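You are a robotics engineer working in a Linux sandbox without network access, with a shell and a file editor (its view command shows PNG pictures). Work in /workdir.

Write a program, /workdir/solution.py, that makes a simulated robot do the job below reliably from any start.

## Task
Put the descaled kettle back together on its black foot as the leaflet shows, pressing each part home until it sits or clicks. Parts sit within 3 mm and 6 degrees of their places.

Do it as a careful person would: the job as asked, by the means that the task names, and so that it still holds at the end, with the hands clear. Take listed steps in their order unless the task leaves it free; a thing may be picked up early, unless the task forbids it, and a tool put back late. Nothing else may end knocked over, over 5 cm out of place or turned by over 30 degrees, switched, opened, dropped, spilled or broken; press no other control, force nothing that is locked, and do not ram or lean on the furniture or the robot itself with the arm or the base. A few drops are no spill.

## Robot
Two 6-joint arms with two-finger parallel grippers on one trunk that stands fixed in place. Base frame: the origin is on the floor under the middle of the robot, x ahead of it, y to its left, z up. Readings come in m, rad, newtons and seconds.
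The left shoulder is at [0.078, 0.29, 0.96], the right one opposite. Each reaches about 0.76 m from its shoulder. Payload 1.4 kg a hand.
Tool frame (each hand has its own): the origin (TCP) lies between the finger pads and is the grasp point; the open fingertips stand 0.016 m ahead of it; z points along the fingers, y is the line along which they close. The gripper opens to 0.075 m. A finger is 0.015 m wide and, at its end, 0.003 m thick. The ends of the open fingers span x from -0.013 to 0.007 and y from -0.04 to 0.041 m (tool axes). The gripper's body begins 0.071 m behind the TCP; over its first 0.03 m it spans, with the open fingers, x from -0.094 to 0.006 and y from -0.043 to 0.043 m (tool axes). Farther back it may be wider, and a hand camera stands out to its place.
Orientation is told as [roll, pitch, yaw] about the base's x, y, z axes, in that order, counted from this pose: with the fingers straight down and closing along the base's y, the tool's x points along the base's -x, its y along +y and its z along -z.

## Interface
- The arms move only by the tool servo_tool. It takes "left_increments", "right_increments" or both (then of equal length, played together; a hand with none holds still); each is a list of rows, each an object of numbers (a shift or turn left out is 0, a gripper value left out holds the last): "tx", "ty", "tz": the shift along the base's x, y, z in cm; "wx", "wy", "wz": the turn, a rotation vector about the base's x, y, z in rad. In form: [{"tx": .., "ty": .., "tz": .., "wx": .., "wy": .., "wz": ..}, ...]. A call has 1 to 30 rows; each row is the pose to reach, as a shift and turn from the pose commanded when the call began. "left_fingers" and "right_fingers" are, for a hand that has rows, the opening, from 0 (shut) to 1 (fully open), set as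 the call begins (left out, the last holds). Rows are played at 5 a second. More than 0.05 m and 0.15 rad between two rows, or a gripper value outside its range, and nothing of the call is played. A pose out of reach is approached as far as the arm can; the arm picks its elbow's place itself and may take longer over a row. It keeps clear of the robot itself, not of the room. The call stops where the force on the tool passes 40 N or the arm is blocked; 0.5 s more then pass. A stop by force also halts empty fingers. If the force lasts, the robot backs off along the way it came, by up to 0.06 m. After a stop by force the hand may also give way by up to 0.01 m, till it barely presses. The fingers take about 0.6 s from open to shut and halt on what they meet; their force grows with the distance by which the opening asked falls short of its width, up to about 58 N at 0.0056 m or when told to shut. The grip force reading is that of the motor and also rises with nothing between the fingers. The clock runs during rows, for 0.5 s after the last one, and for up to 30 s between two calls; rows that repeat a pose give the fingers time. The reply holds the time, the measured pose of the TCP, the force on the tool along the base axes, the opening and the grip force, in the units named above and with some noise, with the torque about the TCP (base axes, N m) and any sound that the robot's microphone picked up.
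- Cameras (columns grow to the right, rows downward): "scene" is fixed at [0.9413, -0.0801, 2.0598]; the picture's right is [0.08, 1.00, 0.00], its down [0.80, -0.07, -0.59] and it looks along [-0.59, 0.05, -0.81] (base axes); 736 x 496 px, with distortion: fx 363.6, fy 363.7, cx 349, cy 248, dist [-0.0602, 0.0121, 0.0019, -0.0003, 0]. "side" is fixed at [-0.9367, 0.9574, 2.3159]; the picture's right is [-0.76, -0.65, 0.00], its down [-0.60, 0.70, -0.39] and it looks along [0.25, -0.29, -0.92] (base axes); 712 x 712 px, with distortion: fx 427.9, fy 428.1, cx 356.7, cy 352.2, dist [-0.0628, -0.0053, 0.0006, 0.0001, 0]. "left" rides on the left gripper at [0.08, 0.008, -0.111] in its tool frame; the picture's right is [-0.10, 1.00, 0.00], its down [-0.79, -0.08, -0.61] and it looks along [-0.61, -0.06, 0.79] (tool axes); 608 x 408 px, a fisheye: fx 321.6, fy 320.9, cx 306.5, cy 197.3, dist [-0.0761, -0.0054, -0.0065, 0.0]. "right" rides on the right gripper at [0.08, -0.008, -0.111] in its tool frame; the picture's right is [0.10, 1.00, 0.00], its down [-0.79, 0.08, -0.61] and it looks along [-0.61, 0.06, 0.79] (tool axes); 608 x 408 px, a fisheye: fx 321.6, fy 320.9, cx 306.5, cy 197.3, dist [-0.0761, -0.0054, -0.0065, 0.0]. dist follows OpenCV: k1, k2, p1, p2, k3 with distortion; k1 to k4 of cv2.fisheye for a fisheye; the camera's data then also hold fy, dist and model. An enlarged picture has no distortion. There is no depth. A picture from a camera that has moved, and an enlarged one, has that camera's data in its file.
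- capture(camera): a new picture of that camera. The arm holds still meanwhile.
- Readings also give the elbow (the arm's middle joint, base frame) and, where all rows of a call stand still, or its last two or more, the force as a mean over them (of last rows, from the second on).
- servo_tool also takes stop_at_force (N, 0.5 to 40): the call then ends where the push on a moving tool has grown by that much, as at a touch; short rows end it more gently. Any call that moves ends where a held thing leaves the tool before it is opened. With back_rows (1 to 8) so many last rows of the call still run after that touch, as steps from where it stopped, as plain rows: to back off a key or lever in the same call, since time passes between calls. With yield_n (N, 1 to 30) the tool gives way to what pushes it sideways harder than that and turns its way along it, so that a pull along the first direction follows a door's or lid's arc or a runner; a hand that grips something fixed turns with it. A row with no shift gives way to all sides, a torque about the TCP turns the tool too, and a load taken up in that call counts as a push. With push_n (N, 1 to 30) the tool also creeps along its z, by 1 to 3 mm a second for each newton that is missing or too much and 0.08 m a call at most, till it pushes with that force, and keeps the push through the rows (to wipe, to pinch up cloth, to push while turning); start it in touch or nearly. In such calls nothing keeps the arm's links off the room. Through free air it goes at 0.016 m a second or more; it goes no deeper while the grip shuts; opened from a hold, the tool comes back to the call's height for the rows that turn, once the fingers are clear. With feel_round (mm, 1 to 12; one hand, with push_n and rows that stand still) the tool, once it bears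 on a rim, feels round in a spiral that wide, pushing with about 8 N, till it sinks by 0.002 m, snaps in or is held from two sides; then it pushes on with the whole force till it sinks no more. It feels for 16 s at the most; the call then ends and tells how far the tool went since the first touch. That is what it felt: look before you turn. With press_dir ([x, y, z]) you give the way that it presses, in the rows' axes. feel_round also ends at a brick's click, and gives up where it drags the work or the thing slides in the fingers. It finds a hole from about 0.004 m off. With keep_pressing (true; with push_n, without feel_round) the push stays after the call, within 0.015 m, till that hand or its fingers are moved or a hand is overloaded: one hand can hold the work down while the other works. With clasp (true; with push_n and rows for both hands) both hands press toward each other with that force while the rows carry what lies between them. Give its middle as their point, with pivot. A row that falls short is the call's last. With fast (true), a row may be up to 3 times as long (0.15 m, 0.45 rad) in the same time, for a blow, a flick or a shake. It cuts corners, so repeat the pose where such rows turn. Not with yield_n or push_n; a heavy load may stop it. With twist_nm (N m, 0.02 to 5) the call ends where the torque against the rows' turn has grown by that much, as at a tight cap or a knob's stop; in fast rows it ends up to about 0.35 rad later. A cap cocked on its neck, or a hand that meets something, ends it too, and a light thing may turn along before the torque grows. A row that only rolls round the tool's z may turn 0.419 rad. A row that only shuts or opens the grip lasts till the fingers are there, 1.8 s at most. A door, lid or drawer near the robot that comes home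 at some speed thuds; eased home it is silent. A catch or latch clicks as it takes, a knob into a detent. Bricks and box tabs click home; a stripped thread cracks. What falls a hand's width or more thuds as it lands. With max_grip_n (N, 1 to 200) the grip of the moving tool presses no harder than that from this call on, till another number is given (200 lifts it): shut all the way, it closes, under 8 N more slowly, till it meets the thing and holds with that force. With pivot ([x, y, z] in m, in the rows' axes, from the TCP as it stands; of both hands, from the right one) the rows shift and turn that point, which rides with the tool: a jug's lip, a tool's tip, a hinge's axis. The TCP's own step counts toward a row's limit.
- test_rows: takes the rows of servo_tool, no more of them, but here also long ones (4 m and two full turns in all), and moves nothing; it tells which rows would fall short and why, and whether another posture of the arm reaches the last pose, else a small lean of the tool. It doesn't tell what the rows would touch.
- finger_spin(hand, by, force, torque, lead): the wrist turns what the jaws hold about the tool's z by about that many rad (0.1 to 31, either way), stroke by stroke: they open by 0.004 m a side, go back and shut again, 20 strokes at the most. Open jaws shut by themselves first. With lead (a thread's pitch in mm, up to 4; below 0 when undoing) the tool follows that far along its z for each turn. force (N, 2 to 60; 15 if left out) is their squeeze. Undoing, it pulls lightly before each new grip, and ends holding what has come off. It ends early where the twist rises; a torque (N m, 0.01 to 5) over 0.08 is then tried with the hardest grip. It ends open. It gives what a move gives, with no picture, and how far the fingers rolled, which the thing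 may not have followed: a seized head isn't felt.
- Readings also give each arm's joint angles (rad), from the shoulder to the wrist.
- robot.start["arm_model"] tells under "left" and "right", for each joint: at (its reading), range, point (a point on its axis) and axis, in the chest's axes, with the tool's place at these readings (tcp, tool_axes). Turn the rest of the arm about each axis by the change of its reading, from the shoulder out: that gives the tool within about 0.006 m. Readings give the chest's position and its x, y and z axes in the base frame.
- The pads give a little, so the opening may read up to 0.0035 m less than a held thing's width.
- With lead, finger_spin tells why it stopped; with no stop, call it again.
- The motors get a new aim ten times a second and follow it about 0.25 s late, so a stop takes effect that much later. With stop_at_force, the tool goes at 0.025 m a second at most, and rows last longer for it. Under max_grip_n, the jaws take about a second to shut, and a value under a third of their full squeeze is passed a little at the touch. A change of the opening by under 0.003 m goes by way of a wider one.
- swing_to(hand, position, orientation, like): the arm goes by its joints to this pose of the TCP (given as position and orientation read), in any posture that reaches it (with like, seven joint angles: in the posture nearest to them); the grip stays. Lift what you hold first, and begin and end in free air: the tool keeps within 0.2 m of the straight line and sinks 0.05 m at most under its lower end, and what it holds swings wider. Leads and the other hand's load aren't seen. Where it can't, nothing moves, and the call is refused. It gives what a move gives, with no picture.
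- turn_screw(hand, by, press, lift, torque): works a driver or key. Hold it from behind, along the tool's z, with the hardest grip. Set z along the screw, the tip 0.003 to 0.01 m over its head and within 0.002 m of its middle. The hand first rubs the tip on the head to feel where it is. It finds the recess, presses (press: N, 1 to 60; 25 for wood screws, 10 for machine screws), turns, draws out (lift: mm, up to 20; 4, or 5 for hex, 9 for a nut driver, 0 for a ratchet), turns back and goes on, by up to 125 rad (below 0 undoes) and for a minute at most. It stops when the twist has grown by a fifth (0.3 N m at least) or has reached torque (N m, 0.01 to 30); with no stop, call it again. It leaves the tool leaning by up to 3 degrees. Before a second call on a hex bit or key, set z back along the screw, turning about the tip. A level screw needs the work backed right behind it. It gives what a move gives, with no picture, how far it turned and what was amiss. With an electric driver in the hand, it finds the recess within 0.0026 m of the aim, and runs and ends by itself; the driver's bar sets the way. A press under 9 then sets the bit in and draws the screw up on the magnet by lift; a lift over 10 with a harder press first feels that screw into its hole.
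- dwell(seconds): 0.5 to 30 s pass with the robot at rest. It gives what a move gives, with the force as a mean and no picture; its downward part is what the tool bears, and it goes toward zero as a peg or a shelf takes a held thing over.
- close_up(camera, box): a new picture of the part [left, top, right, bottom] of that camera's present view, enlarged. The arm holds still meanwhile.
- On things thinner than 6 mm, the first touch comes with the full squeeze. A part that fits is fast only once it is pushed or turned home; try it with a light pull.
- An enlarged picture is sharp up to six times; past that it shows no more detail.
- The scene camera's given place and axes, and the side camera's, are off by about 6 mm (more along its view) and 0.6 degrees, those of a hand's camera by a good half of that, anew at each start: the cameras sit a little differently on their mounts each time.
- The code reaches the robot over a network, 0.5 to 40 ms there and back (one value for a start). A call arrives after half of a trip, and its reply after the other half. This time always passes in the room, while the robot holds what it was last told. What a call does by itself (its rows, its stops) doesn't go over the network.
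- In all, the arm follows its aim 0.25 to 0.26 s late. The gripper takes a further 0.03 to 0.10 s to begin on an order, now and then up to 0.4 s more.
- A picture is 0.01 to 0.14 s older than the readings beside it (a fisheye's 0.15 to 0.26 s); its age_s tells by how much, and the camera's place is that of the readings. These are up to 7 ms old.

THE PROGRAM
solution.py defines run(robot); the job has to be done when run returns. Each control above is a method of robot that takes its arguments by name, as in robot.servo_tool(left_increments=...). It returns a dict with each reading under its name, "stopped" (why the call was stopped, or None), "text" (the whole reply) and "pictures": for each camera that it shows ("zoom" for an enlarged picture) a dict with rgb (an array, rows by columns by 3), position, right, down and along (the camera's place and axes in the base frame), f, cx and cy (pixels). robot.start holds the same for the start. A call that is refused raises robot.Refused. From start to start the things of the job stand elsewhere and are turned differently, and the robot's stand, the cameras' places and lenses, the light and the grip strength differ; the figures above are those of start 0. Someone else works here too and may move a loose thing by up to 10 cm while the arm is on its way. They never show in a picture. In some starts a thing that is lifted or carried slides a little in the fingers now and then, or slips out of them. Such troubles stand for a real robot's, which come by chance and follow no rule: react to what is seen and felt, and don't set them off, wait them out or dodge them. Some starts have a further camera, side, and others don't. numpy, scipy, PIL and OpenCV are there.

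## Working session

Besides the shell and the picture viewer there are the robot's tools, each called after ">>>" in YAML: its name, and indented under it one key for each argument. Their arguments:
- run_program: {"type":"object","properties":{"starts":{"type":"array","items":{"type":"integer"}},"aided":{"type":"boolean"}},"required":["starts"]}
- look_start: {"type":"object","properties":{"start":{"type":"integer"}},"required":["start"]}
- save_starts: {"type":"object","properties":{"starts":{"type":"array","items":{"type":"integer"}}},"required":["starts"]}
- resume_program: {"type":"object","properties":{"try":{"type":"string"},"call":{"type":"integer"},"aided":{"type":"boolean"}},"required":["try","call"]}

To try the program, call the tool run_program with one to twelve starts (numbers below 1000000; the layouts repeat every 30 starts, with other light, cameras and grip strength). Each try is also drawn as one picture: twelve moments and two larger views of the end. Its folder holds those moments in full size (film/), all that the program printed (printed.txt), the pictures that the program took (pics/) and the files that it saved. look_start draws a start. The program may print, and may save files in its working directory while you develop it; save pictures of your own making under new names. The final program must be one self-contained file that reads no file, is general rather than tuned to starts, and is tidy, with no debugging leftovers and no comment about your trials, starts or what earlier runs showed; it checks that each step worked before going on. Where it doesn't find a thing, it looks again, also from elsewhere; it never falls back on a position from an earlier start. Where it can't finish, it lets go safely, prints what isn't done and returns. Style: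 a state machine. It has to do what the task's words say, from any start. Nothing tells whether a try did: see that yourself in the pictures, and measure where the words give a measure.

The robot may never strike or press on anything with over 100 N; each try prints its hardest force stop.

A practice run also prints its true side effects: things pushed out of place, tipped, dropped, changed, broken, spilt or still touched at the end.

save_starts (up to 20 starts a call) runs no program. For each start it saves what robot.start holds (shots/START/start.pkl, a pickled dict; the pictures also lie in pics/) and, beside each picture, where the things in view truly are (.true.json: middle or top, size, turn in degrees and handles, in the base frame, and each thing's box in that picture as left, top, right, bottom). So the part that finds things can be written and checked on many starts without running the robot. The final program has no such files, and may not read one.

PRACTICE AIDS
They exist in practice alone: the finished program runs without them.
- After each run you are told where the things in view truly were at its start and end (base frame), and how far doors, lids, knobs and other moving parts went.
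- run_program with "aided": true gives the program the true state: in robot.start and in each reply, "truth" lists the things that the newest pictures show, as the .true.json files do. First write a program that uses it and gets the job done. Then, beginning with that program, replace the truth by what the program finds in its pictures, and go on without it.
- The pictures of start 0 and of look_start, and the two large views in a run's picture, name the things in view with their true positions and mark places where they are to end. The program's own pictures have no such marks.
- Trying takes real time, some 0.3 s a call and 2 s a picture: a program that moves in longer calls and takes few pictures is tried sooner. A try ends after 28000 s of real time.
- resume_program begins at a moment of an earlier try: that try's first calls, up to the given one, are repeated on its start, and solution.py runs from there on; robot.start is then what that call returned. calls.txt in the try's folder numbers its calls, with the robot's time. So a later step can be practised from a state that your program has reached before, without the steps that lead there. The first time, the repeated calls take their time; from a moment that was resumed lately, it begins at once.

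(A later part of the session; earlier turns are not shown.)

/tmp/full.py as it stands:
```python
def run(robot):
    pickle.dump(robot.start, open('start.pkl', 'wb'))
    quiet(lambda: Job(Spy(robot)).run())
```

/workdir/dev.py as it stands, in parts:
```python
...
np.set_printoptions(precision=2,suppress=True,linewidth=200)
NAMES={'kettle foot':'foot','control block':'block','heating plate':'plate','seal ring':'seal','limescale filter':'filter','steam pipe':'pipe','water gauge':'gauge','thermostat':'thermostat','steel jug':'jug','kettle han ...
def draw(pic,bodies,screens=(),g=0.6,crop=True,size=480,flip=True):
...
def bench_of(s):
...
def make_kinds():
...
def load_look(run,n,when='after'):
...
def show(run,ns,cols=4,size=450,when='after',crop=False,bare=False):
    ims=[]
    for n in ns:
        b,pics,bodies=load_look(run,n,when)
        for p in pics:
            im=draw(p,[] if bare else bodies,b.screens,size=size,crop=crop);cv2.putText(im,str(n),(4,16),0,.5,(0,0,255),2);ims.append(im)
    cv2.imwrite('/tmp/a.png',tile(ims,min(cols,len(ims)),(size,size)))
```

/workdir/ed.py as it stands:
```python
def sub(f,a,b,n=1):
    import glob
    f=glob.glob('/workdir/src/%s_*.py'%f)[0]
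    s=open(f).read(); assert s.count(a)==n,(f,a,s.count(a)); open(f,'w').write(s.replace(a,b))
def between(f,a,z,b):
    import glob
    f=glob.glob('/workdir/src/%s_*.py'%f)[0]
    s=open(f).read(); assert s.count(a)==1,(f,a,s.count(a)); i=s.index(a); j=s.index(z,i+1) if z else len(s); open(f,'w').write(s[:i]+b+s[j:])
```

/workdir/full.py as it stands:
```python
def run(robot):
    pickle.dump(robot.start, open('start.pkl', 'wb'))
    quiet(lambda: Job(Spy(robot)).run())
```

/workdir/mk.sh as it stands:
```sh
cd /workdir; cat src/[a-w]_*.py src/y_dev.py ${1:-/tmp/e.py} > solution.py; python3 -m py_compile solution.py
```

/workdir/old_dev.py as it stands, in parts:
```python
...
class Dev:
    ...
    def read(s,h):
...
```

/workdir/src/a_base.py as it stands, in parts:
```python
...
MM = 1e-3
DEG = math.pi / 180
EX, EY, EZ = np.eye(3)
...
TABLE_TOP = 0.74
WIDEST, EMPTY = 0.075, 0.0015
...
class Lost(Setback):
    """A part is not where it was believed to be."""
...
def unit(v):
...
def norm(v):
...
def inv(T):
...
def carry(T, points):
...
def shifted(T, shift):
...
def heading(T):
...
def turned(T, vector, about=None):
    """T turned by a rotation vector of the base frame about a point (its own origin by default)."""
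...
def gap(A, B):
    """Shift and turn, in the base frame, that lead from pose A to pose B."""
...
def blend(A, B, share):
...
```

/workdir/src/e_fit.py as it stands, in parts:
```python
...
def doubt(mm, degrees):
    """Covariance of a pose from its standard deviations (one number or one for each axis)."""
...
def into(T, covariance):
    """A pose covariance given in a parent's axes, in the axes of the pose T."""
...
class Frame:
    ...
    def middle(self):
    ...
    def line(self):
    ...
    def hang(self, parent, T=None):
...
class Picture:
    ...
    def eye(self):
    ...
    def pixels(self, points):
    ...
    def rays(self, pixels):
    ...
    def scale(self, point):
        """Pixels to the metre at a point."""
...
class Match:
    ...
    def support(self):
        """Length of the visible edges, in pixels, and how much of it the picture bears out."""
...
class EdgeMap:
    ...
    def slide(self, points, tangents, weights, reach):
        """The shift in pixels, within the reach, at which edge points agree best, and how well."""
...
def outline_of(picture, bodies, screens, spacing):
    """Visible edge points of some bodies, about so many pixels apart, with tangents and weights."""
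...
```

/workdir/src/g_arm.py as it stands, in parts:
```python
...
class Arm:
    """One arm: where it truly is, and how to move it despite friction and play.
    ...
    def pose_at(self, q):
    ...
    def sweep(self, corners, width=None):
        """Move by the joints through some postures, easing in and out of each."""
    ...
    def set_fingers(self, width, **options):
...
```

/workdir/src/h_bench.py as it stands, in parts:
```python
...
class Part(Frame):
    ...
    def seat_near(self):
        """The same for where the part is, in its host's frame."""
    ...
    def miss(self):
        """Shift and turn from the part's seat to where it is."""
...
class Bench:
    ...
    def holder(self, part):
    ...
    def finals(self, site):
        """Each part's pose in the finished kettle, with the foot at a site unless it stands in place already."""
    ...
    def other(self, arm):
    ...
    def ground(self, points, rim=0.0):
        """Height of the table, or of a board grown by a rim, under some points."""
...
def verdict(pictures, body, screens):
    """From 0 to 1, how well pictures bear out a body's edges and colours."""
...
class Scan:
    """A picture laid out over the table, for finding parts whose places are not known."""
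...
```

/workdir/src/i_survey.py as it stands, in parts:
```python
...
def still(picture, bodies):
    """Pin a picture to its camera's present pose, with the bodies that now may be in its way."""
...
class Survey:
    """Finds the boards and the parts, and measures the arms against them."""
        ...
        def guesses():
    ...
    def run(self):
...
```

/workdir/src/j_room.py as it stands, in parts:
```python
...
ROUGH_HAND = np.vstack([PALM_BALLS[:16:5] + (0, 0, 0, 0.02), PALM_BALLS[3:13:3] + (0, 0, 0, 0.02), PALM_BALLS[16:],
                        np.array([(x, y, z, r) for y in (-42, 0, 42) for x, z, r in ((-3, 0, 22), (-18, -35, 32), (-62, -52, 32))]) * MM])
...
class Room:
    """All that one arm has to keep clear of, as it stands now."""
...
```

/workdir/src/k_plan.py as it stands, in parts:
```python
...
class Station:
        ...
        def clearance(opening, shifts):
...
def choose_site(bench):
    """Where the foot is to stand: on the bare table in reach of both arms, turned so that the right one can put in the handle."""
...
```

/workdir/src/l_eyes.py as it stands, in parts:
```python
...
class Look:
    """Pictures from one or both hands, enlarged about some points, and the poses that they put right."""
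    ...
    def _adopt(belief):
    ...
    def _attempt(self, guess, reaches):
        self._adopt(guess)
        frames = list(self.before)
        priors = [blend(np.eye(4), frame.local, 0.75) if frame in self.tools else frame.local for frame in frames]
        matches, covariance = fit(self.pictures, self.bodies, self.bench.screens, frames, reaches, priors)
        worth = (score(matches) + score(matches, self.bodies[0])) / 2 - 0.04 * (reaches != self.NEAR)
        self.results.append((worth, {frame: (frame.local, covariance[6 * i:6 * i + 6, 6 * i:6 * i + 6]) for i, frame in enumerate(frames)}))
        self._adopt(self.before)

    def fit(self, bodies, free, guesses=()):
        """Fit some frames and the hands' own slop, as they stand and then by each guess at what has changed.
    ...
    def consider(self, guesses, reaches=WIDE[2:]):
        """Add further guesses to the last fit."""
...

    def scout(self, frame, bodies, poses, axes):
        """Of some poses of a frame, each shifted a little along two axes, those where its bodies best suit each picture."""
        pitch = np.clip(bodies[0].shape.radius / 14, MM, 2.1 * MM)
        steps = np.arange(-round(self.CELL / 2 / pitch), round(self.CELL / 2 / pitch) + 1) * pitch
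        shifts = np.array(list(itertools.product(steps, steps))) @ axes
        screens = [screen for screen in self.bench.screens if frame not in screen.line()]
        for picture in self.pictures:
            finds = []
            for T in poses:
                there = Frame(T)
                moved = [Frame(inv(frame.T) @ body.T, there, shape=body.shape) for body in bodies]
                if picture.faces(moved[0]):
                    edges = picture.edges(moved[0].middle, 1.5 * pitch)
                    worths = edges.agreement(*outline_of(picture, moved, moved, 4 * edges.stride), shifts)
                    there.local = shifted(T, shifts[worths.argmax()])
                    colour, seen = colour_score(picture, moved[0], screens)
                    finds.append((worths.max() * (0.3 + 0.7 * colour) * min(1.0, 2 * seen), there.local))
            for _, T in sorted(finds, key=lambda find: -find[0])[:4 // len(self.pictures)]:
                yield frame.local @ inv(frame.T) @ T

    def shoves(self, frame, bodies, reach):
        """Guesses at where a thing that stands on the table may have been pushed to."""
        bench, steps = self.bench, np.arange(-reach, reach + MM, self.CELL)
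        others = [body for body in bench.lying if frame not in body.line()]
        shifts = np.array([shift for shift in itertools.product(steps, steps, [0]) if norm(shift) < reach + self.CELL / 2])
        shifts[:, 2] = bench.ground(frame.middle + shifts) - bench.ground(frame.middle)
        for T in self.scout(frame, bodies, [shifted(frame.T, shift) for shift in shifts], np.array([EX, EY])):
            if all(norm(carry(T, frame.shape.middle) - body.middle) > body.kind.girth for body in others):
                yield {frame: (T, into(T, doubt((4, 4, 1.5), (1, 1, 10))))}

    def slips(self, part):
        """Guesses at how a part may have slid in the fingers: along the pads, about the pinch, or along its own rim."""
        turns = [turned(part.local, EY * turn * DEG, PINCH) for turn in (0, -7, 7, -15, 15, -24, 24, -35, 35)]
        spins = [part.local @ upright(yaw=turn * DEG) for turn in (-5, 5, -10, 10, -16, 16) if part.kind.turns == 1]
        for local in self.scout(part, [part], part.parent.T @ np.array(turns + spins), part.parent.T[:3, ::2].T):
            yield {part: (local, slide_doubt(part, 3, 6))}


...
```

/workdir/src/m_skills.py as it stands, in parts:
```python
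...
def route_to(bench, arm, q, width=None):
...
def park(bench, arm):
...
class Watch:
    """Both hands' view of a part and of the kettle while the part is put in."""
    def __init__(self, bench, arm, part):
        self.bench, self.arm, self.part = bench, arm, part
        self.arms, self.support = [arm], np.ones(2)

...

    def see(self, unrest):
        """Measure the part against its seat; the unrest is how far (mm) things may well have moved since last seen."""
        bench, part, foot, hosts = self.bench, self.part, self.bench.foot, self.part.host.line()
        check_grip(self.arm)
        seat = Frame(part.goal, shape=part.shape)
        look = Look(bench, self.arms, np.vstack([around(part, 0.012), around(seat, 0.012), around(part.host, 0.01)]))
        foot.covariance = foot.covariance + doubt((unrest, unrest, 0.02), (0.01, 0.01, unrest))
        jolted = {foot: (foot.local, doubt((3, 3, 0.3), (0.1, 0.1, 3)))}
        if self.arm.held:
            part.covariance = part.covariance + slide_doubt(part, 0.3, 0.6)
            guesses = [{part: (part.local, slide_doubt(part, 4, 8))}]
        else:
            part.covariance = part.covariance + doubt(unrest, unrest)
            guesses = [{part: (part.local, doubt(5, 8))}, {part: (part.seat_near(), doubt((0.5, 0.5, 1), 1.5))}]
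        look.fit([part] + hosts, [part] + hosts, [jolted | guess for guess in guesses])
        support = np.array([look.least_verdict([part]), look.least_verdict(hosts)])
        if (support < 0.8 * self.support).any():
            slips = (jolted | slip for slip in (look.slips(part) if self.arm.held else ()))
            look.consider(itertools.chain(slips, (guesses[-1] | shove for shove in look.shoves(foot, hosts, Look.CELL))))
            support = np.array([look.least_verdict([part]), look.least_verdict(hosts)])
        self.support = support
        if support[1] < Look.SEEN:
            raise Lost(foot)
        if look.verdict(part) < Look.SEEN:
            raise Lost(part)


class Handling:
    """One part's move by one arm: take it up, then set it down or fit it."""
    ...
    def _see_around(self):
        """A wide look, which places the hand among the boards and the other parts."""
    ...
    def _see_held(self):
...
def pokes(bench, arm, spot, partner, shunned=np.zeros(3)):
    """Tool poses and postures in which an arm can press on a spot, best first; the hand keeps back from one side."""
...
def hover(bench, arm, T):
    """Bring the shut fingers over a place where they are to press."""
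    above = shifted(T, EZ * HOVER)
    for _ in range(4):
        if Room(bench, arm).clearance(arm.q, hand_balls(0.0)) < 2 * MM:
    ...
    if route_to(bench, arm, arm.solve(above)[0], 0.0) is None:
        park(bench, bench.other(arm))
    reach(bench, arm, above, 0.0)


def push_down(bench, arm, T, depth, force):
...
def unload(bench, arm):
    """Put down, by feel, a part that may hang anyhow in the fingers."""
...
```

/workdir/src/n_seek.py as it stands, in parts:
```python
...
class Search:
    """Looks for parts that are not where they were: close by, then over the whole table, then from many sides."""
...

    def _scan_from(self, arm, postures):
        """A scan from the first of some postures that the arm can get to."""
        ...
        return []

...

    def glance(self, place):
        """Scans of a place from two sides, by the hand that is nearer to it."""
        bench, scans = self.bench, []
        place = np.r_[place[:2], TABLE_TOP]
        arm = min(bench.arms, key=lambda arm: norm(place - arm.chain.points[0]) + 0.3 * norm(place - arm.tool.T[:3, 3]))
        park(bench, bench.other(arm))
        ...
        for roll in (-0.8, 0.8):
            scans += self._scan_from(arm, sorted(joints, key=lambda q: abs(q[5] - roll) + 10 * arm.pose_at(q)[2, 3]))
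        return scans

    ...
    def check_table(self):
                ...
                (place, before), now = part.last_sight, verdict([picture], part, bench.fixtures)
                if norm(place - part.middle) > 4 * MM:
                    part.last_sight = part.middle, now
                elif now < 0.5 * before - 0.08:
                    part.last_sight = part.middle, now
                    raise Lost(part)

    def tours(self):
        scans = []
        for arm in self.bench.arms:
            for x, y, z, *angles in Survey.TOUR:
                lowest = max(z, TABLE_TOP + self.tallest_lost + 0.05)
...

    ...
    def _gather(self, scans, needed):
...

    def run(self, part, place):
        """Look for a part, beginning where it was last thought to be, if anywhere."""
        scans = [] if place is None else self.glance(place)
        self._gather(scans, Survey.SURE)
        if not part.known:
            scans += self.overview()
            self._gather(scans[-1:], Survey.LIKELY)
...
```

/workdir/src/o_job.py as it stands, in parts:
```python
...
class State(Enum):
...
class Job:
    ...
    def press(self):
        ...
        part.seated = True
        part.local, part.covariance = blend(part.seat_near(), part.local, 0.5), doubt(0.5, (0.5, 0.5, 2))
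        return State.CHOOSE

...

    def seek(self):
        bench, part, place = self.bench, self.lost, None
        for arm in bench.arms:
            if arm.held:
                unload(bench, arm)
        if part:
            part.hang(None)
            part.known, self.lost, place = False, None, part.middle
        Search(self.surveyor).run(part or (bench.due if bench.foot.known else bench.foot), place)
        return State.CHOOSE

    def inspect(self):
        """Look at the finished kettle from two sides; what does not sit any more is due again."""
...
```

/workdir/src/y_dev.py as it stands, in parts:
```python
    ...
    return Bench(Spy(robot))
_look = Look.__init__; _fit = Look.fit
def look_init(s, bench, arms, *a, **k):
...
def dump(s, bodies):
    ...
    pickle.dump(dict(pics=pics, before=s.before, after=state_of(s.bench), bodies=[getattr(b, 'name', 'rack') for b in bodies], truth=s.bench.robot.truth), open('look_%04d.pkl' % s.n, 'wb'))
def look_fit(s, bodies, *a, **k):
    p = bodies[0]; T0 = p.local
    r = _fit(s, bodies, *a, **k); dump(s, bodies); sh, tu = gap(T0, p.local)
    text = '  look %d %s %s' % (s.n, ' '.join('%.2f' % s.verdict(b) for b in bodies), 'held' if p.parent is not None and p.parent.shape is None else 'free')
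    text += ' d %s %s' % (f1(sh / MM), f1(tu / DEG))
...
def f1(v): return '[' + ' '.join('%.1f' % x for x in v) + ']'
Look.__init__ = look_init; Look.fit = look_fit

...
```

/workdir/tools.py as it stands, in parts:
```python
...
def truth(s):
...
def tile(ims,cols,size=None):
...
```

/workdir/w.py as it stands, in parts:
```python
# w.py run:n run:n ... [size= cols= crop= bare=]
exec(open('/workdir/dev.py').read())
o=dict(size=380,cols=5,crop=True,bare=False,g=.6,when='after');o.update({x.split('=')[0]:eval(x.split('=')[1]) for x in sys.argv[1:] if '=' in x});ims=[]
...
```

```bash
cd /workdir && cat > /tmp/e.py <<'E'
from ed import *
between('l','    def shoves(self','    def slips(','''    def shoves(self, frame, bodies, reach):
        """Guesses at where a thing that stands on the table may have been pushed to, and how it may have been turned."""
        bench, steps, level = self.bench, np.arange(-reach, reach + MM, self.CELL), np.array([EX, EY])
        others = [body for body in bench.lying if frame not in body.line()]
        shifts = np.array([shift for shift in itertools.product(steps, steps, [0]) if norm(shift) < reach + self.CELL / 2])
        shifts[:, 2] = bench.ground(frame.middle + shifts) - bench.ground(frame.middle)
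        places = [T for T in self.scout(frame, bodies, [shifted(frame.T, shift) for shift in shifts], level)
                  if all(norm(carry(T, frame.shape.middle) - body.middle) > body.kind.girth for body in others)]
        turns = [turned(T, EZ * turn, T[:3, 3] if T[2, 2] > 0.9 else carry(T, frame.shape.middle))
                 for T in places[:3] for turn in steps / self.CELL * 9 * DEG]
        for T in self.scout(frame, bodies, turns, level):
            yield {frame: (T, into(T, doubt((4, 4, 1), (0.5, 0.5, 8))))}

''')
between('n','    def _scan_from(self','    def glance(','''    def _scan_from(self, arm, postures, lost=None):
        """A scan from the first of some postures that the arm can get to."""
        bench = self.bench
        room = Room(bench, arm)
        for q in postures:
            corners = room.clearance(q, ROUGH_HAND, 0.03) > 0.02 and route_to(bench, arm, q, WIDEST)
            if corners:
                arm.sweep(corners)
                arm.set_fingers(WIDEST)
                look = Look(bench, [arm])
                look.fit(bench.fixtures, [])
                if lost:
                    self._try_nearby(look, lost)
                return [Scan(bench, still(look.pictures[0], arm.hand))]
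        return []

    def _try_nearby(self, look, part):
        """See whether a lost part, with all that sits on it, has only been pushed along, or has come to sit in its place."""
        bench, before = self.bench, part.local
        group = sorted([each for each in bench.parts if part in each.line()], key=lambda each: -each.shape.radius)
        seats = [{part: (part.goal, doubt((1, 1, 4), 3))}] if part is bench.due and part.host in bench.known else []
        part.known, part.covariance = True, into(before, doubt((4, 4, 1), (2, 2, 8)))
        look.fit(group, [part], seats)
        look.consider(look.shoves(part, group[:2], 0.1))
        part.known = look.verdict(group[0]) > Survey.SURE
        if not part.known:
            part.local = before

''')
sub('n','''    def glance(self, place):
        """Scans of a place from two sides, by the hand that is nearer to it."""
        bench, scans = self.bench, []
        place = np.r_[place[:2], TABLE_TOP]
''','''    def glance(self, part):
        """Scans, from up to two sides, of where a part was thought to be, by the hand that is nearer."""
        bench, scans = self.bench, []
        place = np.r_[part.middle[:2], TABLE_TOP]
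''')
sub('n','''            scans += self._scan_from(arm, sorted(joints, key=lambda q: abs(q[5] - roll) + 10 * arm.pose_at(q)[2, 3]))''','''            if not part.known:
                scans += self._scan_from(arm, sorted(joints, key=lambda q: abs(q[5] - roll) + 10 * arm.pose_at(q)[2, 3]), part)''')
sub('n','''    def run(self, part, place):
        """Look for a part, beginning where it was last thought to be, if anywhere."""
        scans = [] if place is None else self.glance(place)
        self._gather(scans, Survey.SURE)
''','''    def run(self, part):
        """Look for a part, beginning where it was last thought to be, if anywhere."""
        was_known, part.known = part.known, False
        part.hang(None)
        scans = self.glance(part) if was_known else []
        if not part.known:
            self._gather(scans, Survey.SURE)
''')
between('n','''                if norm(place - part.middle) > 4 * MM:''','''    def tours(''','''                part.last_sight = part.middle, now
                if now < 0.5 * (before if norm(place - part.middle) < 4 * MM else 0.5) - 0.08:
                    raise Lost(part)

''')
between('o','    def seek(self):','    def inspect(','''    def seek(self):
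        bench, part, self.lost = self.bench, self.lost, None
        for arm in bench.arms:
            if arm.held:
                held = arm.held
                unload(bench, arm)
                if held is not part:
                    Search(self.surveyor).run(held)
        Search(self.surveyor).run(part or (bench.due if bench.foot.known else bench.foot))
        return State.CHOOSE

''')
sub('y','''def look_fit(s, bodies, *a, **k):
    p = bodies[0]; T0 = p.local
    r = _fit(s, bodies, *a, **k); dump(s, bodies); sh, tu = gap(T0, p.local)
    text = '  look %d %s %s' % (s.n, ' '.join('%.2f' % s.verdict(b) for b in bodies), 'held' if p.parent is not None and p.parent.shape is None else 'free')''','''def look_fit(s, *a, **k):
    bodies = s.bodies; p = bodies[0]; T0 = s.before.get(p, [p.local])[0]
    r = _fit(s, *a, **k); dump(s, bodies); sh, tu = gap(T0, p.local)
    text = '  look %d g%d/%d %s %s' % (s.n, np.argmax([x[0] for x in s.results]), len(s.results), ' '.join('%.2f' % s.verdict(b) for b in bodies[:4]), 'held' if p.parent is not None and p.parent.shape is None else 'free')''')
sub('y','_fit = Look.fit','_fit = Look.consider')
sub('y','Look.fit = look_fit','Look.consider = look_fit')
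E
PYTHONPATH=. python3 /tmp/e.py; cat >> dev.py <<'E'
def replay(run,n):
    b,pics,bodies=load_look(run,n,'before');arms=[]
    for p in pics:
        a=[a for a in b.arms if a.camera is p.frame][0];a.picture=lambda pts=None,p=p:p;arms.append(a)
    return b,arms,pics,bodies
def f1(v): return '['+' '.join('%.1f'%x for x in v)+']'
E
cat > /tmp/t.py <<'E'
exec(open('/workdir/dev.py').read())
ims=[]
def H(b,a,p):
    h=Handling.__new__(Handling);h.bench,h.arm,h.part,h.verdict=b,a,p,.73;h.hold=inv(p.local);return h
for s,n,k in ((0,112,'around'),(8,108,'held'),(4,418,'w'),(3,332,'w'),(9,411,'w'),(0,116,'near')):
    b,arms,pics,bodies=replay('020_start%d'%s,n);p=bodies[0];t=time.time();msg=''
    try:
        if k=='around': H(b,arms[0],p)._see_around()
        elif k=='held': H(b,arms[0],p)._see_held()
        elif k=='near': p=b.P['jug'];bodies=[p];S=Search.__new__(Search);S.bench=b;S._try_nearby(Look(b,arms),p);msg=p.known
        else: w=Watch(b,arms[0],p);w.arms=arms;w.see(1.5);msg=(w.support,f1(p.miss()[0]/MM),[f1(a.tool.local[:3,3]/MM) for a in arms])
    except Setback as e: msg=e
    print(s,n,'%.1fs'%(time.time()-t),'%.2f'%verdict(pics,p,b.screens),msg)
    ims+=[draw(q,bodies if k=='w' else [p],b.screens,size=330,crop=False) for q in pics]
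cv2.imwrite('/tmp/a.png',tile(ims,5,(330,330)))
E
python3 /tmp/t.py
```

```text
0 112 1.2s 0.70 
8 108 0.4s 0.69 
4 418 2.4s 0.33 the foot is not where it was thought to be
3 332 1.9s 0.82 (array([0.79, 0.71]), '[-0.7 -0.5 3.7]', ['[-0.3 -6.4 -3.3]', '[4.0 -2.5 1.8]'])
9 411 2.1s 0.72 (array([0.51, 0.63]), '[-0.4 0.5 -1.7]', ['[-1.8 -1.7 0.0]', '[1.4 -0.4 1.6]'])
0 116 0.7s 0.69 True
```

View /tmp/a.png

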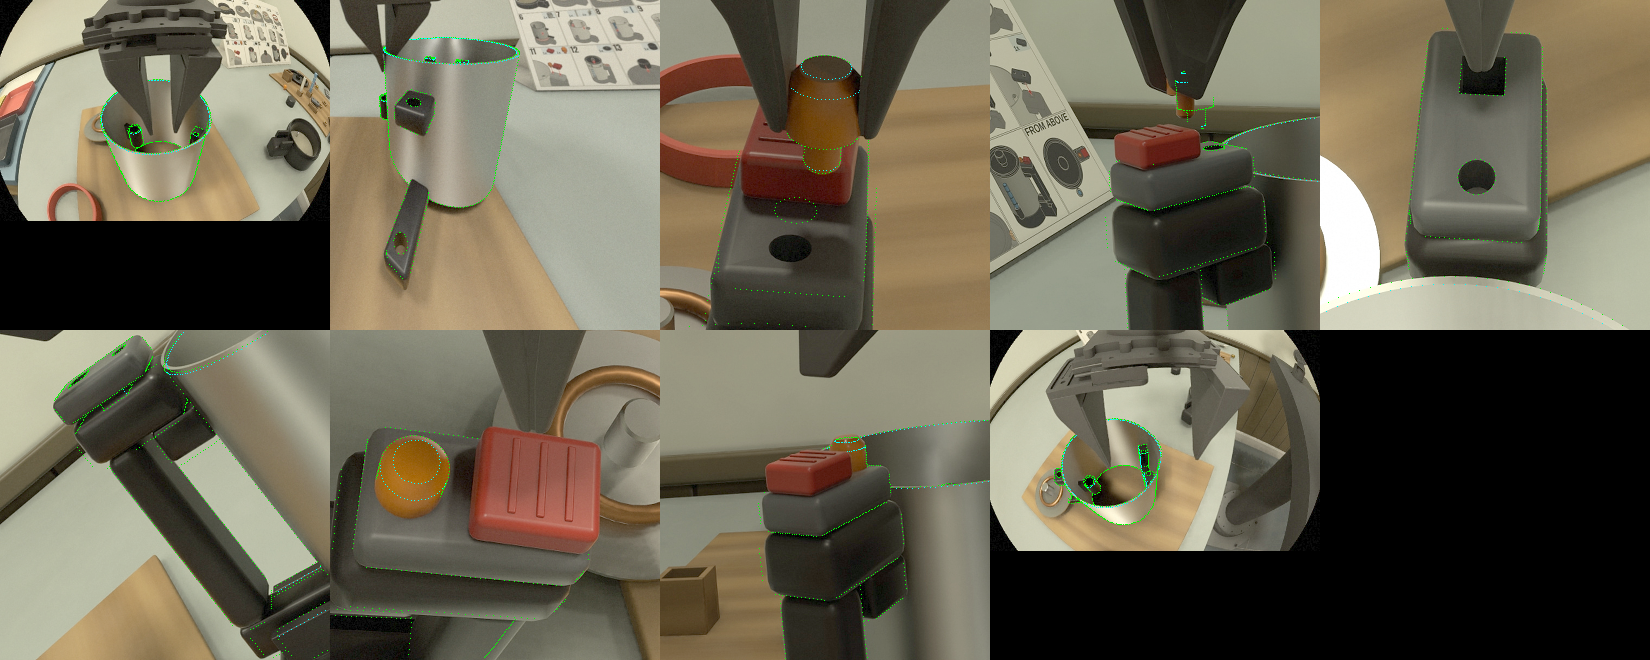

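```bash
cd /workdir && cat > /tmp/e.py <<'E'
from ed import *
sub('m','''        jolted = {foot''','''        for host in hosts[:-1]:
            host.local, host.covariance = blend(host.seat_near(), host.local, 0.6), doubt(0.35, (0.3, 0.3, 1))
        jolted = {foot''')
sub('o','''        part.local, part.covariance = blend(part.seat_near(), part.local, 0.5), doubt(0.5, (0.5, 0.5, 2))
''','')
E
PYTHONPATH=. python3 /tmp/e.py; cat > /tmp/t.py <<'E'
exec(open('/workdir/dev.py').read())
ims=[]
_c=Look.consider
def c(s,*a):
    _c(s,*a);print('   ',' '.join('%.2f'%r[0] for r in s.results))
Look.consider=c
for s,n in ((4,418),(3,332),(9,411),(0,364)):
    b,arms,pics,bodies=replay('020_start%d'%s,n);p=bodies[0];t=time.time();msg='';F=b.foot.T
    for h in p.host.line()[:-1]: h.local=h.seat_near()
    try: w=Watch(b,arms[0],p);w.arms=arms;w.see(1.5)
    except Setback as e: msg=e
    print(s,n,'%.1fs'%(time.time()-t),msg,w.support,f1(p.miss()[0]/MM),[f1(a.tool.local[:3,3]/MM) for a in arms],'foot',f1(gap(F,b.foot.T)[0]/MM),'yaw %.1f->%.1f'%(heading(F)/DEG,heading(b.foot.T)/DEG),b.truth['kettle foot']['yaw'],'switch err',f1((b.P['switch block'].middle-b.truth['switch block']['centre'])/MM))
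    ims+=[draw(q,bodies,b.screens,size=330,crop=False) for q in pics]
cv2.imwrite('/tmp/a.png',tile(ims,4,(330,330)))
E
python3 /tmp/t.py
```

```text
    0.38 0.49 0.36
    0.38 0.49 0.36 0.37 0.37 0.36 0.35 0.30 0.29 0.37 0.35
4 418 2.5s the foot is not where it was thought to be [0.09 0.2 ] [4.4 1.8 13.1] ['[1.5 -2.4 2.8]', '[2.7 4.6 0.6]'] foot [-2.2 -1.1 0.0] yaw 63.7->64.0 64.0 switch err [13.2 3.6 0.6]
    0.81 0.77 0.77 0.77
    0.81 0.77 0.77 0.77 0.58 0.76 0.76 0.76
3 332 1.9s  [0.8  0.76] [-0.7 -0.6 2.1] ['[0.1 -5.8 -4.0]', '[3.9 -2.6 1.8]'] foot [1.3 1.1 0.0] yaw 66.7->65.3 65.0 switch err [-3.6 0.8 3.6]
    0.41 0.61 0.65 0.61
    0.41 0.61 0.65 0.61 0.12 0.13 0.61 0.61
9 411 2.3s  [0.52 0.69] [-0.2 0.2 -0.2] ['[0.6 1.4 0.6]', '[1.5 -0.2 1.4]'] foot [-1.7 -1.3 -0.2] yaw 67.5->63.5 67.0 switch err [-0.4 -4.2 -1.8]
    0.79 0.74 0.75 0.75
    0.79 0.74 0.75 0.75 0.74 0.71 0.75 0.75
0 364 2.2s  [0.74 0.44] [0.9 -1.1 0.3] ['[0.6 -1.6 1.4]', '[2.2 -2.4 2.5]'] foot [-1.1 0.7 0.0] yaw 67.8->67.0 67.0 switch err [2.8 -0.7 -0.9]
```

```bash
cd /workdir && cat > /tmp/t.py <<'E'
exec(open('/workdir/dev.py').read())
b,arms,pics,bodies=replay('020_start4',418);p=bodies[0];F=b.foot.T;hosts=p.host.line()
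for h in hosts[:-1]: h.local=h.seat_near()
print(b.truth['switch block'],b.P['switch block'].middle*1000,b.truth['pilot lens'],p.middle*1000)
L=Look(b,arms);_s=Look.scout
def sc(s,*a):
    for T in _s(s,*a): print(f1(gap(F,T)[0]/MM),'%.0f'%(gap(F,T)[1][2]/DEG));yield T
    print()
Look.scout=sc
G=list(L.shoves(b.foot,hosts,.025))
ims=[]
for g in G[::2]:
    b.foot.local=g[b.foot][0];ims+=[draw(q,bodies,b.screens,size=400,crop=False) for q in pics]
cv2.imwrite('/tmp/a.png',tile(ims,4,(400,400)))
E
python3 /tmp/t.py
```

```text
{'name': 'switch block', 'centre': [0.409, 0.059, 0.904], 'size': [0.042, 0.024, 0.021], 'yaw': 65.0, 'tilt': 0, 'foot_top_z': [0.893, 0.914]} [426.08  64.7  902.91] {'name': 'pilot lens', 'centre': [0.41, 0.052, 0.934], 'size': [0.012, 0.012, 0.019], 'yaw': 124.0, 'tilt': 3, 'foot_top_z': [0.925, 0.944]} [419.42  52.77 933.71]
[-16.3 -23.3 0.0] 0
[-12.2 -14.6 0.0] 0
[0.0 -18.1 0.0] 0
[-1.7 -12.2 0.0] 0

[-16.3 -23.3 0.0] 0
[-28.5 -16.3 0.0] -9
[12.2 -21.5 0.0] 9
[0.0 -18.1 0.0] 0
```

View /tmp/a.png

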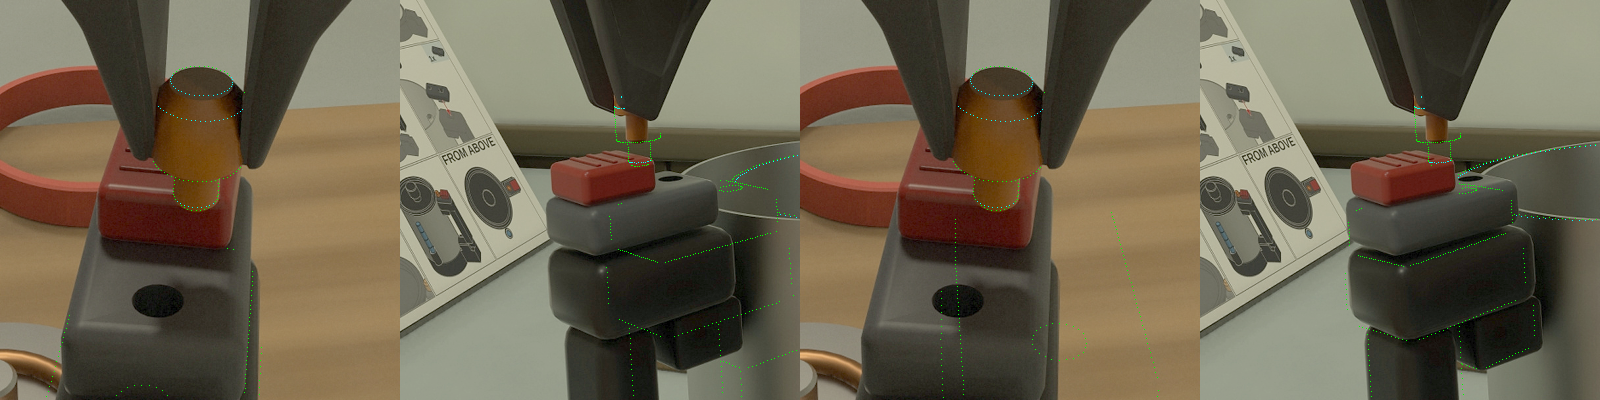

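```bash
cd /workdir && cat > /tmp/e.py <<'E'
from ed import *
sub('l','blend(np.eye(4), frame.local, 0.75) if','blend(np.eye(4), self.before[frame][0], 0.75) if')
sub('l','''    def scout(self''','''    def realigned(self, bodies):
        """A guess that has each hand shifted across its view, to where some bodies' outlines best suit its picture."""
        guess, middle = {}, bodies[0].middle
        for picture, tool in zip(self.pictures, self.tools):
            edges = picture.edges(middle, 2 * MM)
            slid, _ = edges.slide(*outline_of(picture, bodies, self.bench.screens, 2 * edges.stride), self.CELL * picture.scale(middle))
            seen = picture.eye + picture.rays(picture.pixels(middle) + slid) * norm(middle - picture.eye)
            guess[tool] = inv(tool.parent.T) @ shifted(tool.T, middle - seen), 2 * Arm.SLOP
        return guess

    def scout(self''')
sub('m','''            slips = (jolted | slip for slip in (look.slips(part) if self.arm.held else ()))
            look.consider(itertools.chain(slips, (guesses[-1] | shove for shove in look.shoves(foot, hosts, Look.CELL))))
''','''            look.consider(self._long_shots(look, guesses[-1]))
''')
sub('m','''        jolted = {foot: (foot.local, doubt((3, 3, 0.3), (0.1, 0.1, 3)))}
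''','')
sub('m','[jolted | guess for guess in guesses]','[self._jolted(3) | guess for guess in guesses]')
sub('m','''    def see(self, unrest):''','''    def _jolted(self, mm):
        return {self.bench.foot: (self.bench.foot.local, doubt((mm, mm, 0.3), (0.1, 0.1, mm)))}

    def _long_shots(self, look, loosened):
        yield self._jolted(8) | loosened | look.realigned(self.part.host.line())
        for slip in look.slips(self.part) if self.arm.held else ():
            yield self._jolted(3) | slip

    def see(self, unrest):''')
E
PYTHONPATH=. python3 /tmp/e.py; cat > /tmp/t.py <<'E'
exec(open('/workdir/dev.py').read())
from multiprocessing import Pool
import re
R=[]
_c=Look.consider
def c(s,*a):
    _c(s,*a);R[:]=[r[0] for r in s.results]
Look.consider=c
def one(a):
    s,n=a
    b,arms,pics,bodies=replay('020_start%d'%s,n);p=bodies[0];t=time.process_time();msg='';F=b.foot.T
    for h in p.host.line()[:-1]: h.local=h.seat_near()
    try: w=Watch(b,arms[0],p);w.arms=arms;w.see(1.5)
    except Setback as e: msg=str(e)
    return w.support,'%d:%d %s %.1fs %s g%d %.2f %s %s foot %s'%(s,n,p.kind.name,time.process_time()-t,msg[:20],np.argmax(R),max(R),w.support,f1(p.miss()[0]/MM),f1(gap(F,b.foot.T)[0]/MM)),np.argmax(R)
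A=sorted({(s,int(m)) for s in range(10) for m in re.findall(r'look (\d+).*MISS',open(f'runs/020_start{s}/log.txt').read())})
make_kinds()
with Pool(os.cpu_count()) as P: O=P.map(one,A)
print(len(O),np.percentile([o[0] for o in O],[0,3,10,50],axis=0).T)
for a,o in zip(A,O):
    if o[0].min()<.42 or o[2]>3 or a in((4,418),(3,332)): print(o[1])
E
nproc; time python3 /tmp/t.py
```

```text
2
254 [[0.09 0.38 0.5  0.69]
 [0.2  0.37 0.46 0.68]]
0:212 jug 1.6s  g6 0.72 [0.77 0.67] [0.0 -2.1 25.2] foot [-0.4 1.7 0.2]
0:223 jug 1.1s  g0 0.78 [0.8  0.39] [-0.3 -0.5 0.6] foot [0.4 -0.2 0.4]
0:357 switch 1.3s  g4 0.78 [0.77 0.78] [-0.2 -0.4 1.8] foot [1.0 -0.4 0.0]
1:330 seal 1.3s  g4 0.78 [0.87 0.52] [-0.6 -0.2 -0.3] foot [-0.8 -0.8 0.0]
1:341 seal 0.9s  g1 0.75 [0.51 0.28] [-0.5 0.0 -0.6] foot [-0.7 0.1 -0.0]
1:380 jug 1.6s  g2 0.67 [0.78 0.34] [1.1 0.6 9.7] foot [0.6 0.2 0.2]
1:452 jug 1.1s  g0 0.75 [0.76 0.4 ] [-0.0 0.2 -0.5] foot [-0.0 -0.2 0.4]
1:462 jug 1.1s  g0 0.73 [0.75 0.39] [0.1 -0.1 -0.4] foot [0.0 -0.4 0.3]
3:149 jug 1.5s  g0 0.77 [0.82 0.38] [1.7 -0.5 10.7] foot [0.2 0.9 0.6]
3:332 switch 1.2s  g0 0.81 [0.8  0.76] [-0.7 -0.6 2.1] foot [1.3 1.1 0.0]
3:352 switch 1.5s  g0 0.73 [0.89 0.32] [-2.5 2.4 3.2] foot [-0.5 -0.7 -0.0]
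3:360 switch 1.5s  g0 0.77 [0.85 0.31] [-0.4 -0.3 0.3] foot [-2.3 0.6 -0.0]
4:151 jug 1.0s  g0 0.76 [0.79 0.4 ] [-0.2 0.5 0.1] foot [0.1 -0.9 -0.0]
4:164 jug 1.0s  g0 0.74 [0.75 0.37] [-0.0 -0.2 0.0] foot [-0.2 -0.3 0.2]
4:240 handle 1.3s  g4 0.61 [0.52 0.73] [-0.4 0.1 0.0] foot [0.8 2.7 -0.0]
4:396 cap 1.4s  g4 0.80 [0.87 0.64] [-0.0 0.2 -0.2] foot [-4.2 -4.5 0.0]
4:418 lens 1.8s the foot is not wher g1 0.49 [0.09 0.2 ] [4.4 1.8 13.1] foot [-2.2 -1.1 0.0]
5:132 jug 1.0s  g0 0.73 [0.76 0.36] [0.1 0.0 1.4] foot [-0.2 -0.9 -0.2]
5:266 filter 1.2s  g4 0.76 [0.79 0.8 ] [0.6 -0.0 -0.2] foot [0.8 -0.1 0.0]
5:304 gauge 1.9s  g0 0.77 [0.39 0.73] [-0.1 -0.4 29.3] foot [-0.7 0.6 0.0]
5:385 lid 2.1s  g0 0.53 [0.4  0.48] [-0.2 0.3 12.0] foot [0.2 -0.6 0.0]
5:388 lid 2.1s  g0 0.55 [0.33 0.6 ] [0.6 0.1 1.0] foot [0.2 -0.4 -0.0]
5:392 lid 1.5s  g0 0.57 [0.39 0.56] [0.2 0.3 1.0] foot [0.1 -0.9 -0.0]
5:403 lid 1.6s  g0 0.63 [0.4  0.79] [-0.0 0.6 2.1] foot [0.8 -0.5 0.0]
5:408 lid 1.6s  g0 0.63 [0.41 0.79] [0.0 0.8 2.0] foot [0.8 -0.4 0.0]
6:172 jug 0.9s  g0 0.77 [0.8  0.33] [-0.3 -0.3 -0.0] foot [-0.1 -0.4 0.2]
6:184 jug 1.1s  g0 0.76 [0.77 0.36] [0.1 -0.4 0.3] foot [-1.0 -0.0 0.0]
9:144 jug 1.5s  g0 0.77 [0.78 0.4 ] [0.2 0.6 1.1] foot [0.4 0.7 0.2]
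9:148 jug 1.0s  g0 0.79 [0.81 0.4 ] [0.1 0.6 0.8] foot [0.6 0.1 0.4]
9:287 switch 2.1s  g3 0.68 [0.29 0.7 ] [-3.7 0.4 15.7] foot [-0.1 0.1 0.0]
9:292 switch 2.1s  g0 0.75 [0.38 0.71] [-0.3 -0.9 13.1] foot [0.4 -0.7 0.0]
9:299 switch 2.1s  g0 0.74 [0.33 0.72] [-0.5 -0.8 12.6] foot [0.6 -0.7 0.0]
9:302 switch 2.1s  g0 0.73 [0.26 0.74] [-0.3 -0.6 10.1] foot [1.5 -1.2 0.0]
9:305 switch 2.1s  g0 0.74 [0.38 0.72] [0.2 -0.7 13.2] foot [0.7 -2.1 0.0]
9:312 switch 2.1s  g0 0.75 [0.38 0.71] [-0.1 -0.7 13.7] foot [0.5 -0.3 0.0]
9:315 switch 2.0s  g0 0.73 [0.23 0.69] [-0.1 0.6 3.1] foot [1.5 -0.8 0.0]
real	3m45.522s
user	7m20.147s
sys	0m0.732s
```

```bash
cd /workdir && cat > /tmp/t.py <<'E'
exec(open('/workdir/dev.py').read())
b,arms,pics,bodies=replay('020_start4',418);p=bodies[0];F=b.foot.T;hosts=p.host.line()
for h in hosts[:-1]: h.local=h.seat_near()
_a=Look._attempt;ims=[]
def at(s,g,r):
    new=s.tools[0] in g
    if new: s._adopt(g);ims.extend(draw(q,bodies,b.screens,size=400,crop=False) for q in pics)
    _a(s,g,r)
    if new: print(s.results[-1][0]);s._adopt(s.results[-1][1]);ims.extend(draw(q,bodies,b.screens,size=400,crop=False) for q in pics);print([f1(a.tool.local[:3,3]/MM) for a in arms],f1(gap(F,b.foot.T)[0]/MM));s._adopt(s.before)
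Look._attempt=at
try: w=Watch(b,arms[0],p);w.arms=arms;w.see(1.5)
except Setback as e: print(e)
cv2.imwrite('/tmp/a.png',tile(ims,4,(400,400)))
E
python3 /tmp/t.py
```

```text
0.38184096094777586
['[2.8 -1.1 1.2]', '[2.6 3.5 0.1]'] [-3.7 -2.5 0.0]
the foot is not where it was thought to be
```

View /tmp/a.png

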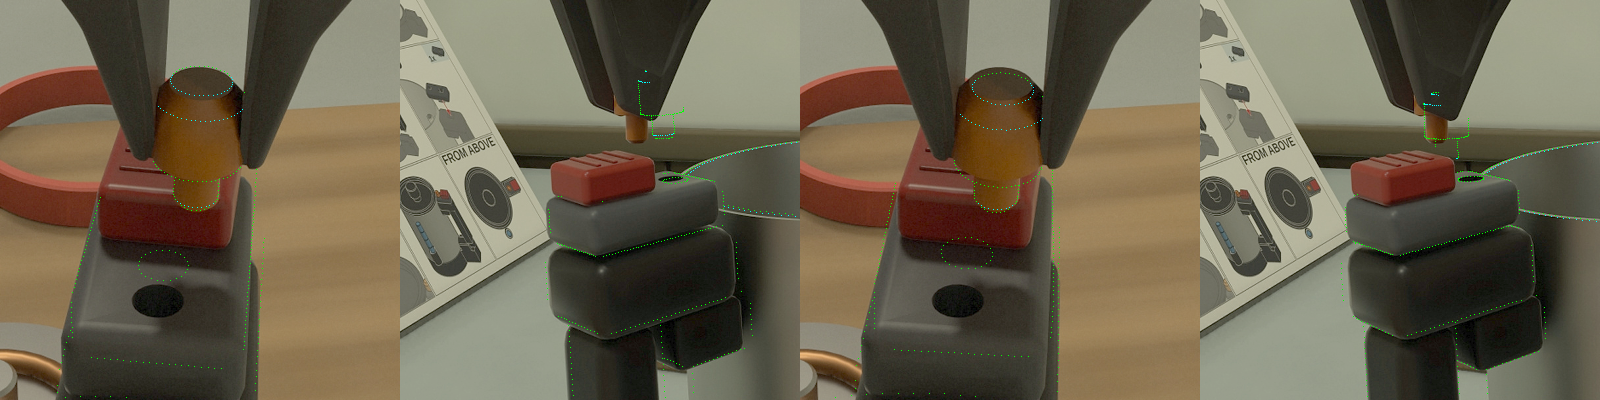

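```bash
cd /workdir && cat > /tmp/e.py <<'E'
from ed import *
between('l','    def realigned(self','    def scout(self','''    def _displacement(self, picture, bodies):
        """The shift across a picture's view after which some bodies' outlines suit it best."""
        middle = bodies[0].middle
        edges = picture.edges(middle, 2 * MM)
        slid, _ = edges.slide(*outline_of(picture, bodies, self.bench.screens, 2 * edges.stride), self.CELL * picture.scale(middle))
        return picture.eye + picture.rays(picture.pixels(middle) + slid) * norm(middle - picture.eye) - middle

    def realignments(self, bodies, riders):
        """Guesses at where the hands are: by how each sees some bodies, or by how the second sees what rides with the first."""
        choices = [[-self._displacement(picture, bodies) for picture in self.pictures]]
        for picture, shift in zip(self.pictures[1:], choices[0][1:]):
            across, along = shift + self._displacement(picture, riders), unit(bodies[0].middle - picture.eye)
            choices += [[across + along * depth * MM, shift] for depth in (0, -9, 9)]
        return [{tool: (inv(tool.parent.T) @ shifted(tool.T, shift), 2 * Arm.SLOP) for tool, shift in zip(self.tools, shifts)}
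                for shifts in choices]

''')
sub('m','''        yield self._jolted(8) | loosened | look.realigned(self.part.host.line())
''','''        for guess in look.realignments(self.part.host.line(), [self.part] * bool(self.arm.held) + self.arm.fingers):
            yield self._jolted(8) | loosened | guess
''')
sub('m','if support[1] < Look.SEEN:','if support[1] < 0.85 * Look.SEEN:')
sub('m','self.arms, self.support = [arm], np.ones(2)','self.arms, self.support = [arm], np.full(2, 0.8)')
between('o','    def seek(self):','    def inspect(','''    def seek(self):
        bench = self.bench
        part, self.lost = self.lost or (bench.due if bench.foot.known else bench.foot), None
        if bench.holder(part):
            unload(bench, bench.holder(part))
        Search(self.surveyor).run(part)
        return State.CHOOSE

''')
sub('n','''by the hand that is nearer."""''','''by the nearer free hand."""''')
sub('n','+ 0.3 * norm(place - arm.tool.T[:3, 3]))','+ 0.3 * norm(place - arm.tool.T[:3, 3]) + bool(arm.held))')
sub('n','''        for arm in self.bench.arms:
            for x, y, z''','''        for arm in [arm for arm in self.bench.arms if not arm.held]:
            for x, y, z''')
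sub('n','''        was_known, part.known = part.known, False
        part.hang(None)
        scans = self.glance(part) if was_known else []
''','''        scans = self.glance(part) if part.known else []
''')
sub('n','''        park(bench, bench.other(arm))
        poses = []
''','''        park(bench, bench.other(arm))
        part.hang(None)
        part.known, poses = False, []
''')
E
PYTHONPATH=. python3 /tmp/e.py; python3 /tmp/t.py
```

```text
0.38184096094777586
['[2.8 -1.1 1.2]', '[2.6 3.5 0.1]'] [-3.7 -2.5 0.0]
0.5711307697859069
['[-1.3 -1.0 0.2]', '[2.2 1.3 1.9]'] [-6.3 -5.1 0.0]
0.5733096305912191
['[-1.3 -1.0 0.2]', '[2.2 1.3 2.0]'] [-6.3 -5.1 0.0]
0.3892712043342315
['[2.7 -5.1 -4.0]', '[5.4 3.4 -2.4]'] [-9.0 2.3 -0.0]
```

```bash
cd /workdir && cat /tmp/p.py | head -30; cat > /tmp/t.py <<'E'
exec(open('/workdir/dev.py').read())
for s in (0,5,12):
    b=bench_of(s);b.site=choose_site(b);print(s,b.site[:2,3],heading(b.site)/DEG)
    for p,T in b.finals(b.site).items():
        p.local=T
        if p.kind.name in 'gauge handle switch cap lens'.split():
            spot=carry(p.T,p.kind.spots[0]);out=(spot-b.foot.T[:3,3])*(1,1,0);t=time.time()
            worker, helper = sorted(b.arms, key=lambda arm: -arm.side * out[1])
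            top=[q for q in b.parts if q.kind.name=='jug'][0]
            rest = min(carry(top.T, top.kind.spots), key=lambda rest: rest @ (unit(out) - 0.2 * helper.side * EY));r=None
            for i,(T,q) in enumerate(itertools.islice(pokes(b, helper, rest, worker.parked, unit(out)), 6)):
                r=next(pokes(b,worker,spot,q),None)
                if r: break
            lean=lambda T:round(math.acos(-T[2,2])/DEG)
            print('  ',p.name,worker.name,i,lean(T),r and lean(r[0]),'%.1fs'%(time.time()-t))
        p.seated=True
E
python3 /tmp/t.py
```

```text
exec(open('/workdir/dev.py').read())
for s in map(int,sys.argv[1:]):
    t=time.time();b=bench_of(s);b.site=choose_site(b);o=['%d site %s %.0f'%(s,b.site[:2,3],heading(b.site)/DEG)]
    for due in b.parts:
        for k in range(8):
            t0=time.time();p,(c,m,f)=next_move(b,due)
            if not m: o.append('%s NONE at %s up %s %.0fs'%(due.name,due.T[:3,3],due.T[2,:3],time.time()-t0));break
            if not f or m.cost>3.3: o.append('%s%s %s'%(p.kind.name,'' if f else '>%s/%.0f(%.1f %.0fs)'%(m.target.part[:2,3],math.acos(np.clip(m.target.part[2,2],-1,1))/DEG,c,time.time()-t0),mv(m)))
            p.local=m.target.tool@inv(inv(p.T)@m.source.tool)
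            if f: break
        due.hang(due.host,due.goal if due.host else b.site);due.seated=True
    print('; '.join(o),'%.0fs'%(time.time()-t),flush=True)
0 [ 0.4  -0.02] 67.53372249545916
   water gauge right 0 12 12 0.1s
   handle left 0 12 12 0.1s
   switch block left 0 12 12 0.1s
   rocker cap left 0 12 12 0.1s
   pilot lens left 0 12 12 0.1s
5 [ 0.4  -0.05] 62.54972789126682
   water gauge right 0 12 12 0.1s
   handle left 0 12 12 0.1s
   switch block left 0 12 12 0.1s
   rocker cap left 0 12 12 0.1s
   pilot lens left 0 12 12 0.1s
12 [ 0.4  -0.02] 67.53446587191824
   water gauge right 0 12 25 0.1s
   handle left 0 12 12 0.1s
   switch block left 0 12 12 0.1s
   rocker cap left 0 12 12 0.1s
   pilot lens left 0 12 12 0.1s
```

```bash
cd /workdir && (python3 /tmp/p.py 5 0 > /tmp/p1.txt 2>&1 & python3 /tmp/p.py 9 3 > /tmp/p2.txt 2>&1; wait; cat /tmp/p1.txt /tmp/p2.txt); grep -n "search(sv" -A3 src/y_dev.py | head -3; sh mk.sh full.py; python3 -m pyflakes solution.py 2>/dev/null | head; python3 -c "import ast;ast.parse(open('solution.py').read())"
```

```text
5 site [ 0.4  -0.05] 63; plate>[0.49 0.15]/0(2.2 0s) l0.3[0/7 0/7]; limescale filter NONE at [ 0.6  -0.13  0.74] up [-0.92 -0.04  0.4 ] 10s; handle>[0.45 0.16]/88(8.0 4s) l2.1[38/7 40/7]; handle l4.2[18/7 70/4] 39s
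0 site [ 0.4  -0.02] 68; plate>[0.6  0.35]/0(2.9 0s) l0.6[27/7 27/7]; filter>[ 0.4  -0.56]/67(4.4 3s) r0.3[9/7 10/7] 14s
9 site [ 0.38 -0.02] 68; filter>[ 0.37 -0.56]/67(4.3 2s) r0.2[4/7 3/7]; handle>[ 0.57 -0.36]/88(4.5 3s) r0.6[2/7 2/7] 21s
3 site [ 0.4  -0.02] 68; switch>[0.46 0.24]/0(3.7 4s) l0.4[9/7 10/7]; handle>[ 0.49 -0.35]/88(4.7 9s) r0.5[2/7 2/7]; filter>[ 0.38 -0.12]/67(5.3 3s) r1.1[33/7 34/7] 25s
106:def search(sv, part, scans, *a):
107:    r = _search(sv, part, scans, *a)
108-    if sv.bench.site is not None or r[0] < .52: print('  search', part.name, len(scans), '%.2f' % r[0], r[1] is not None and (r[1][:3, 3], r[1][2, :3]), 'call', sv.bench.robot.n)
```

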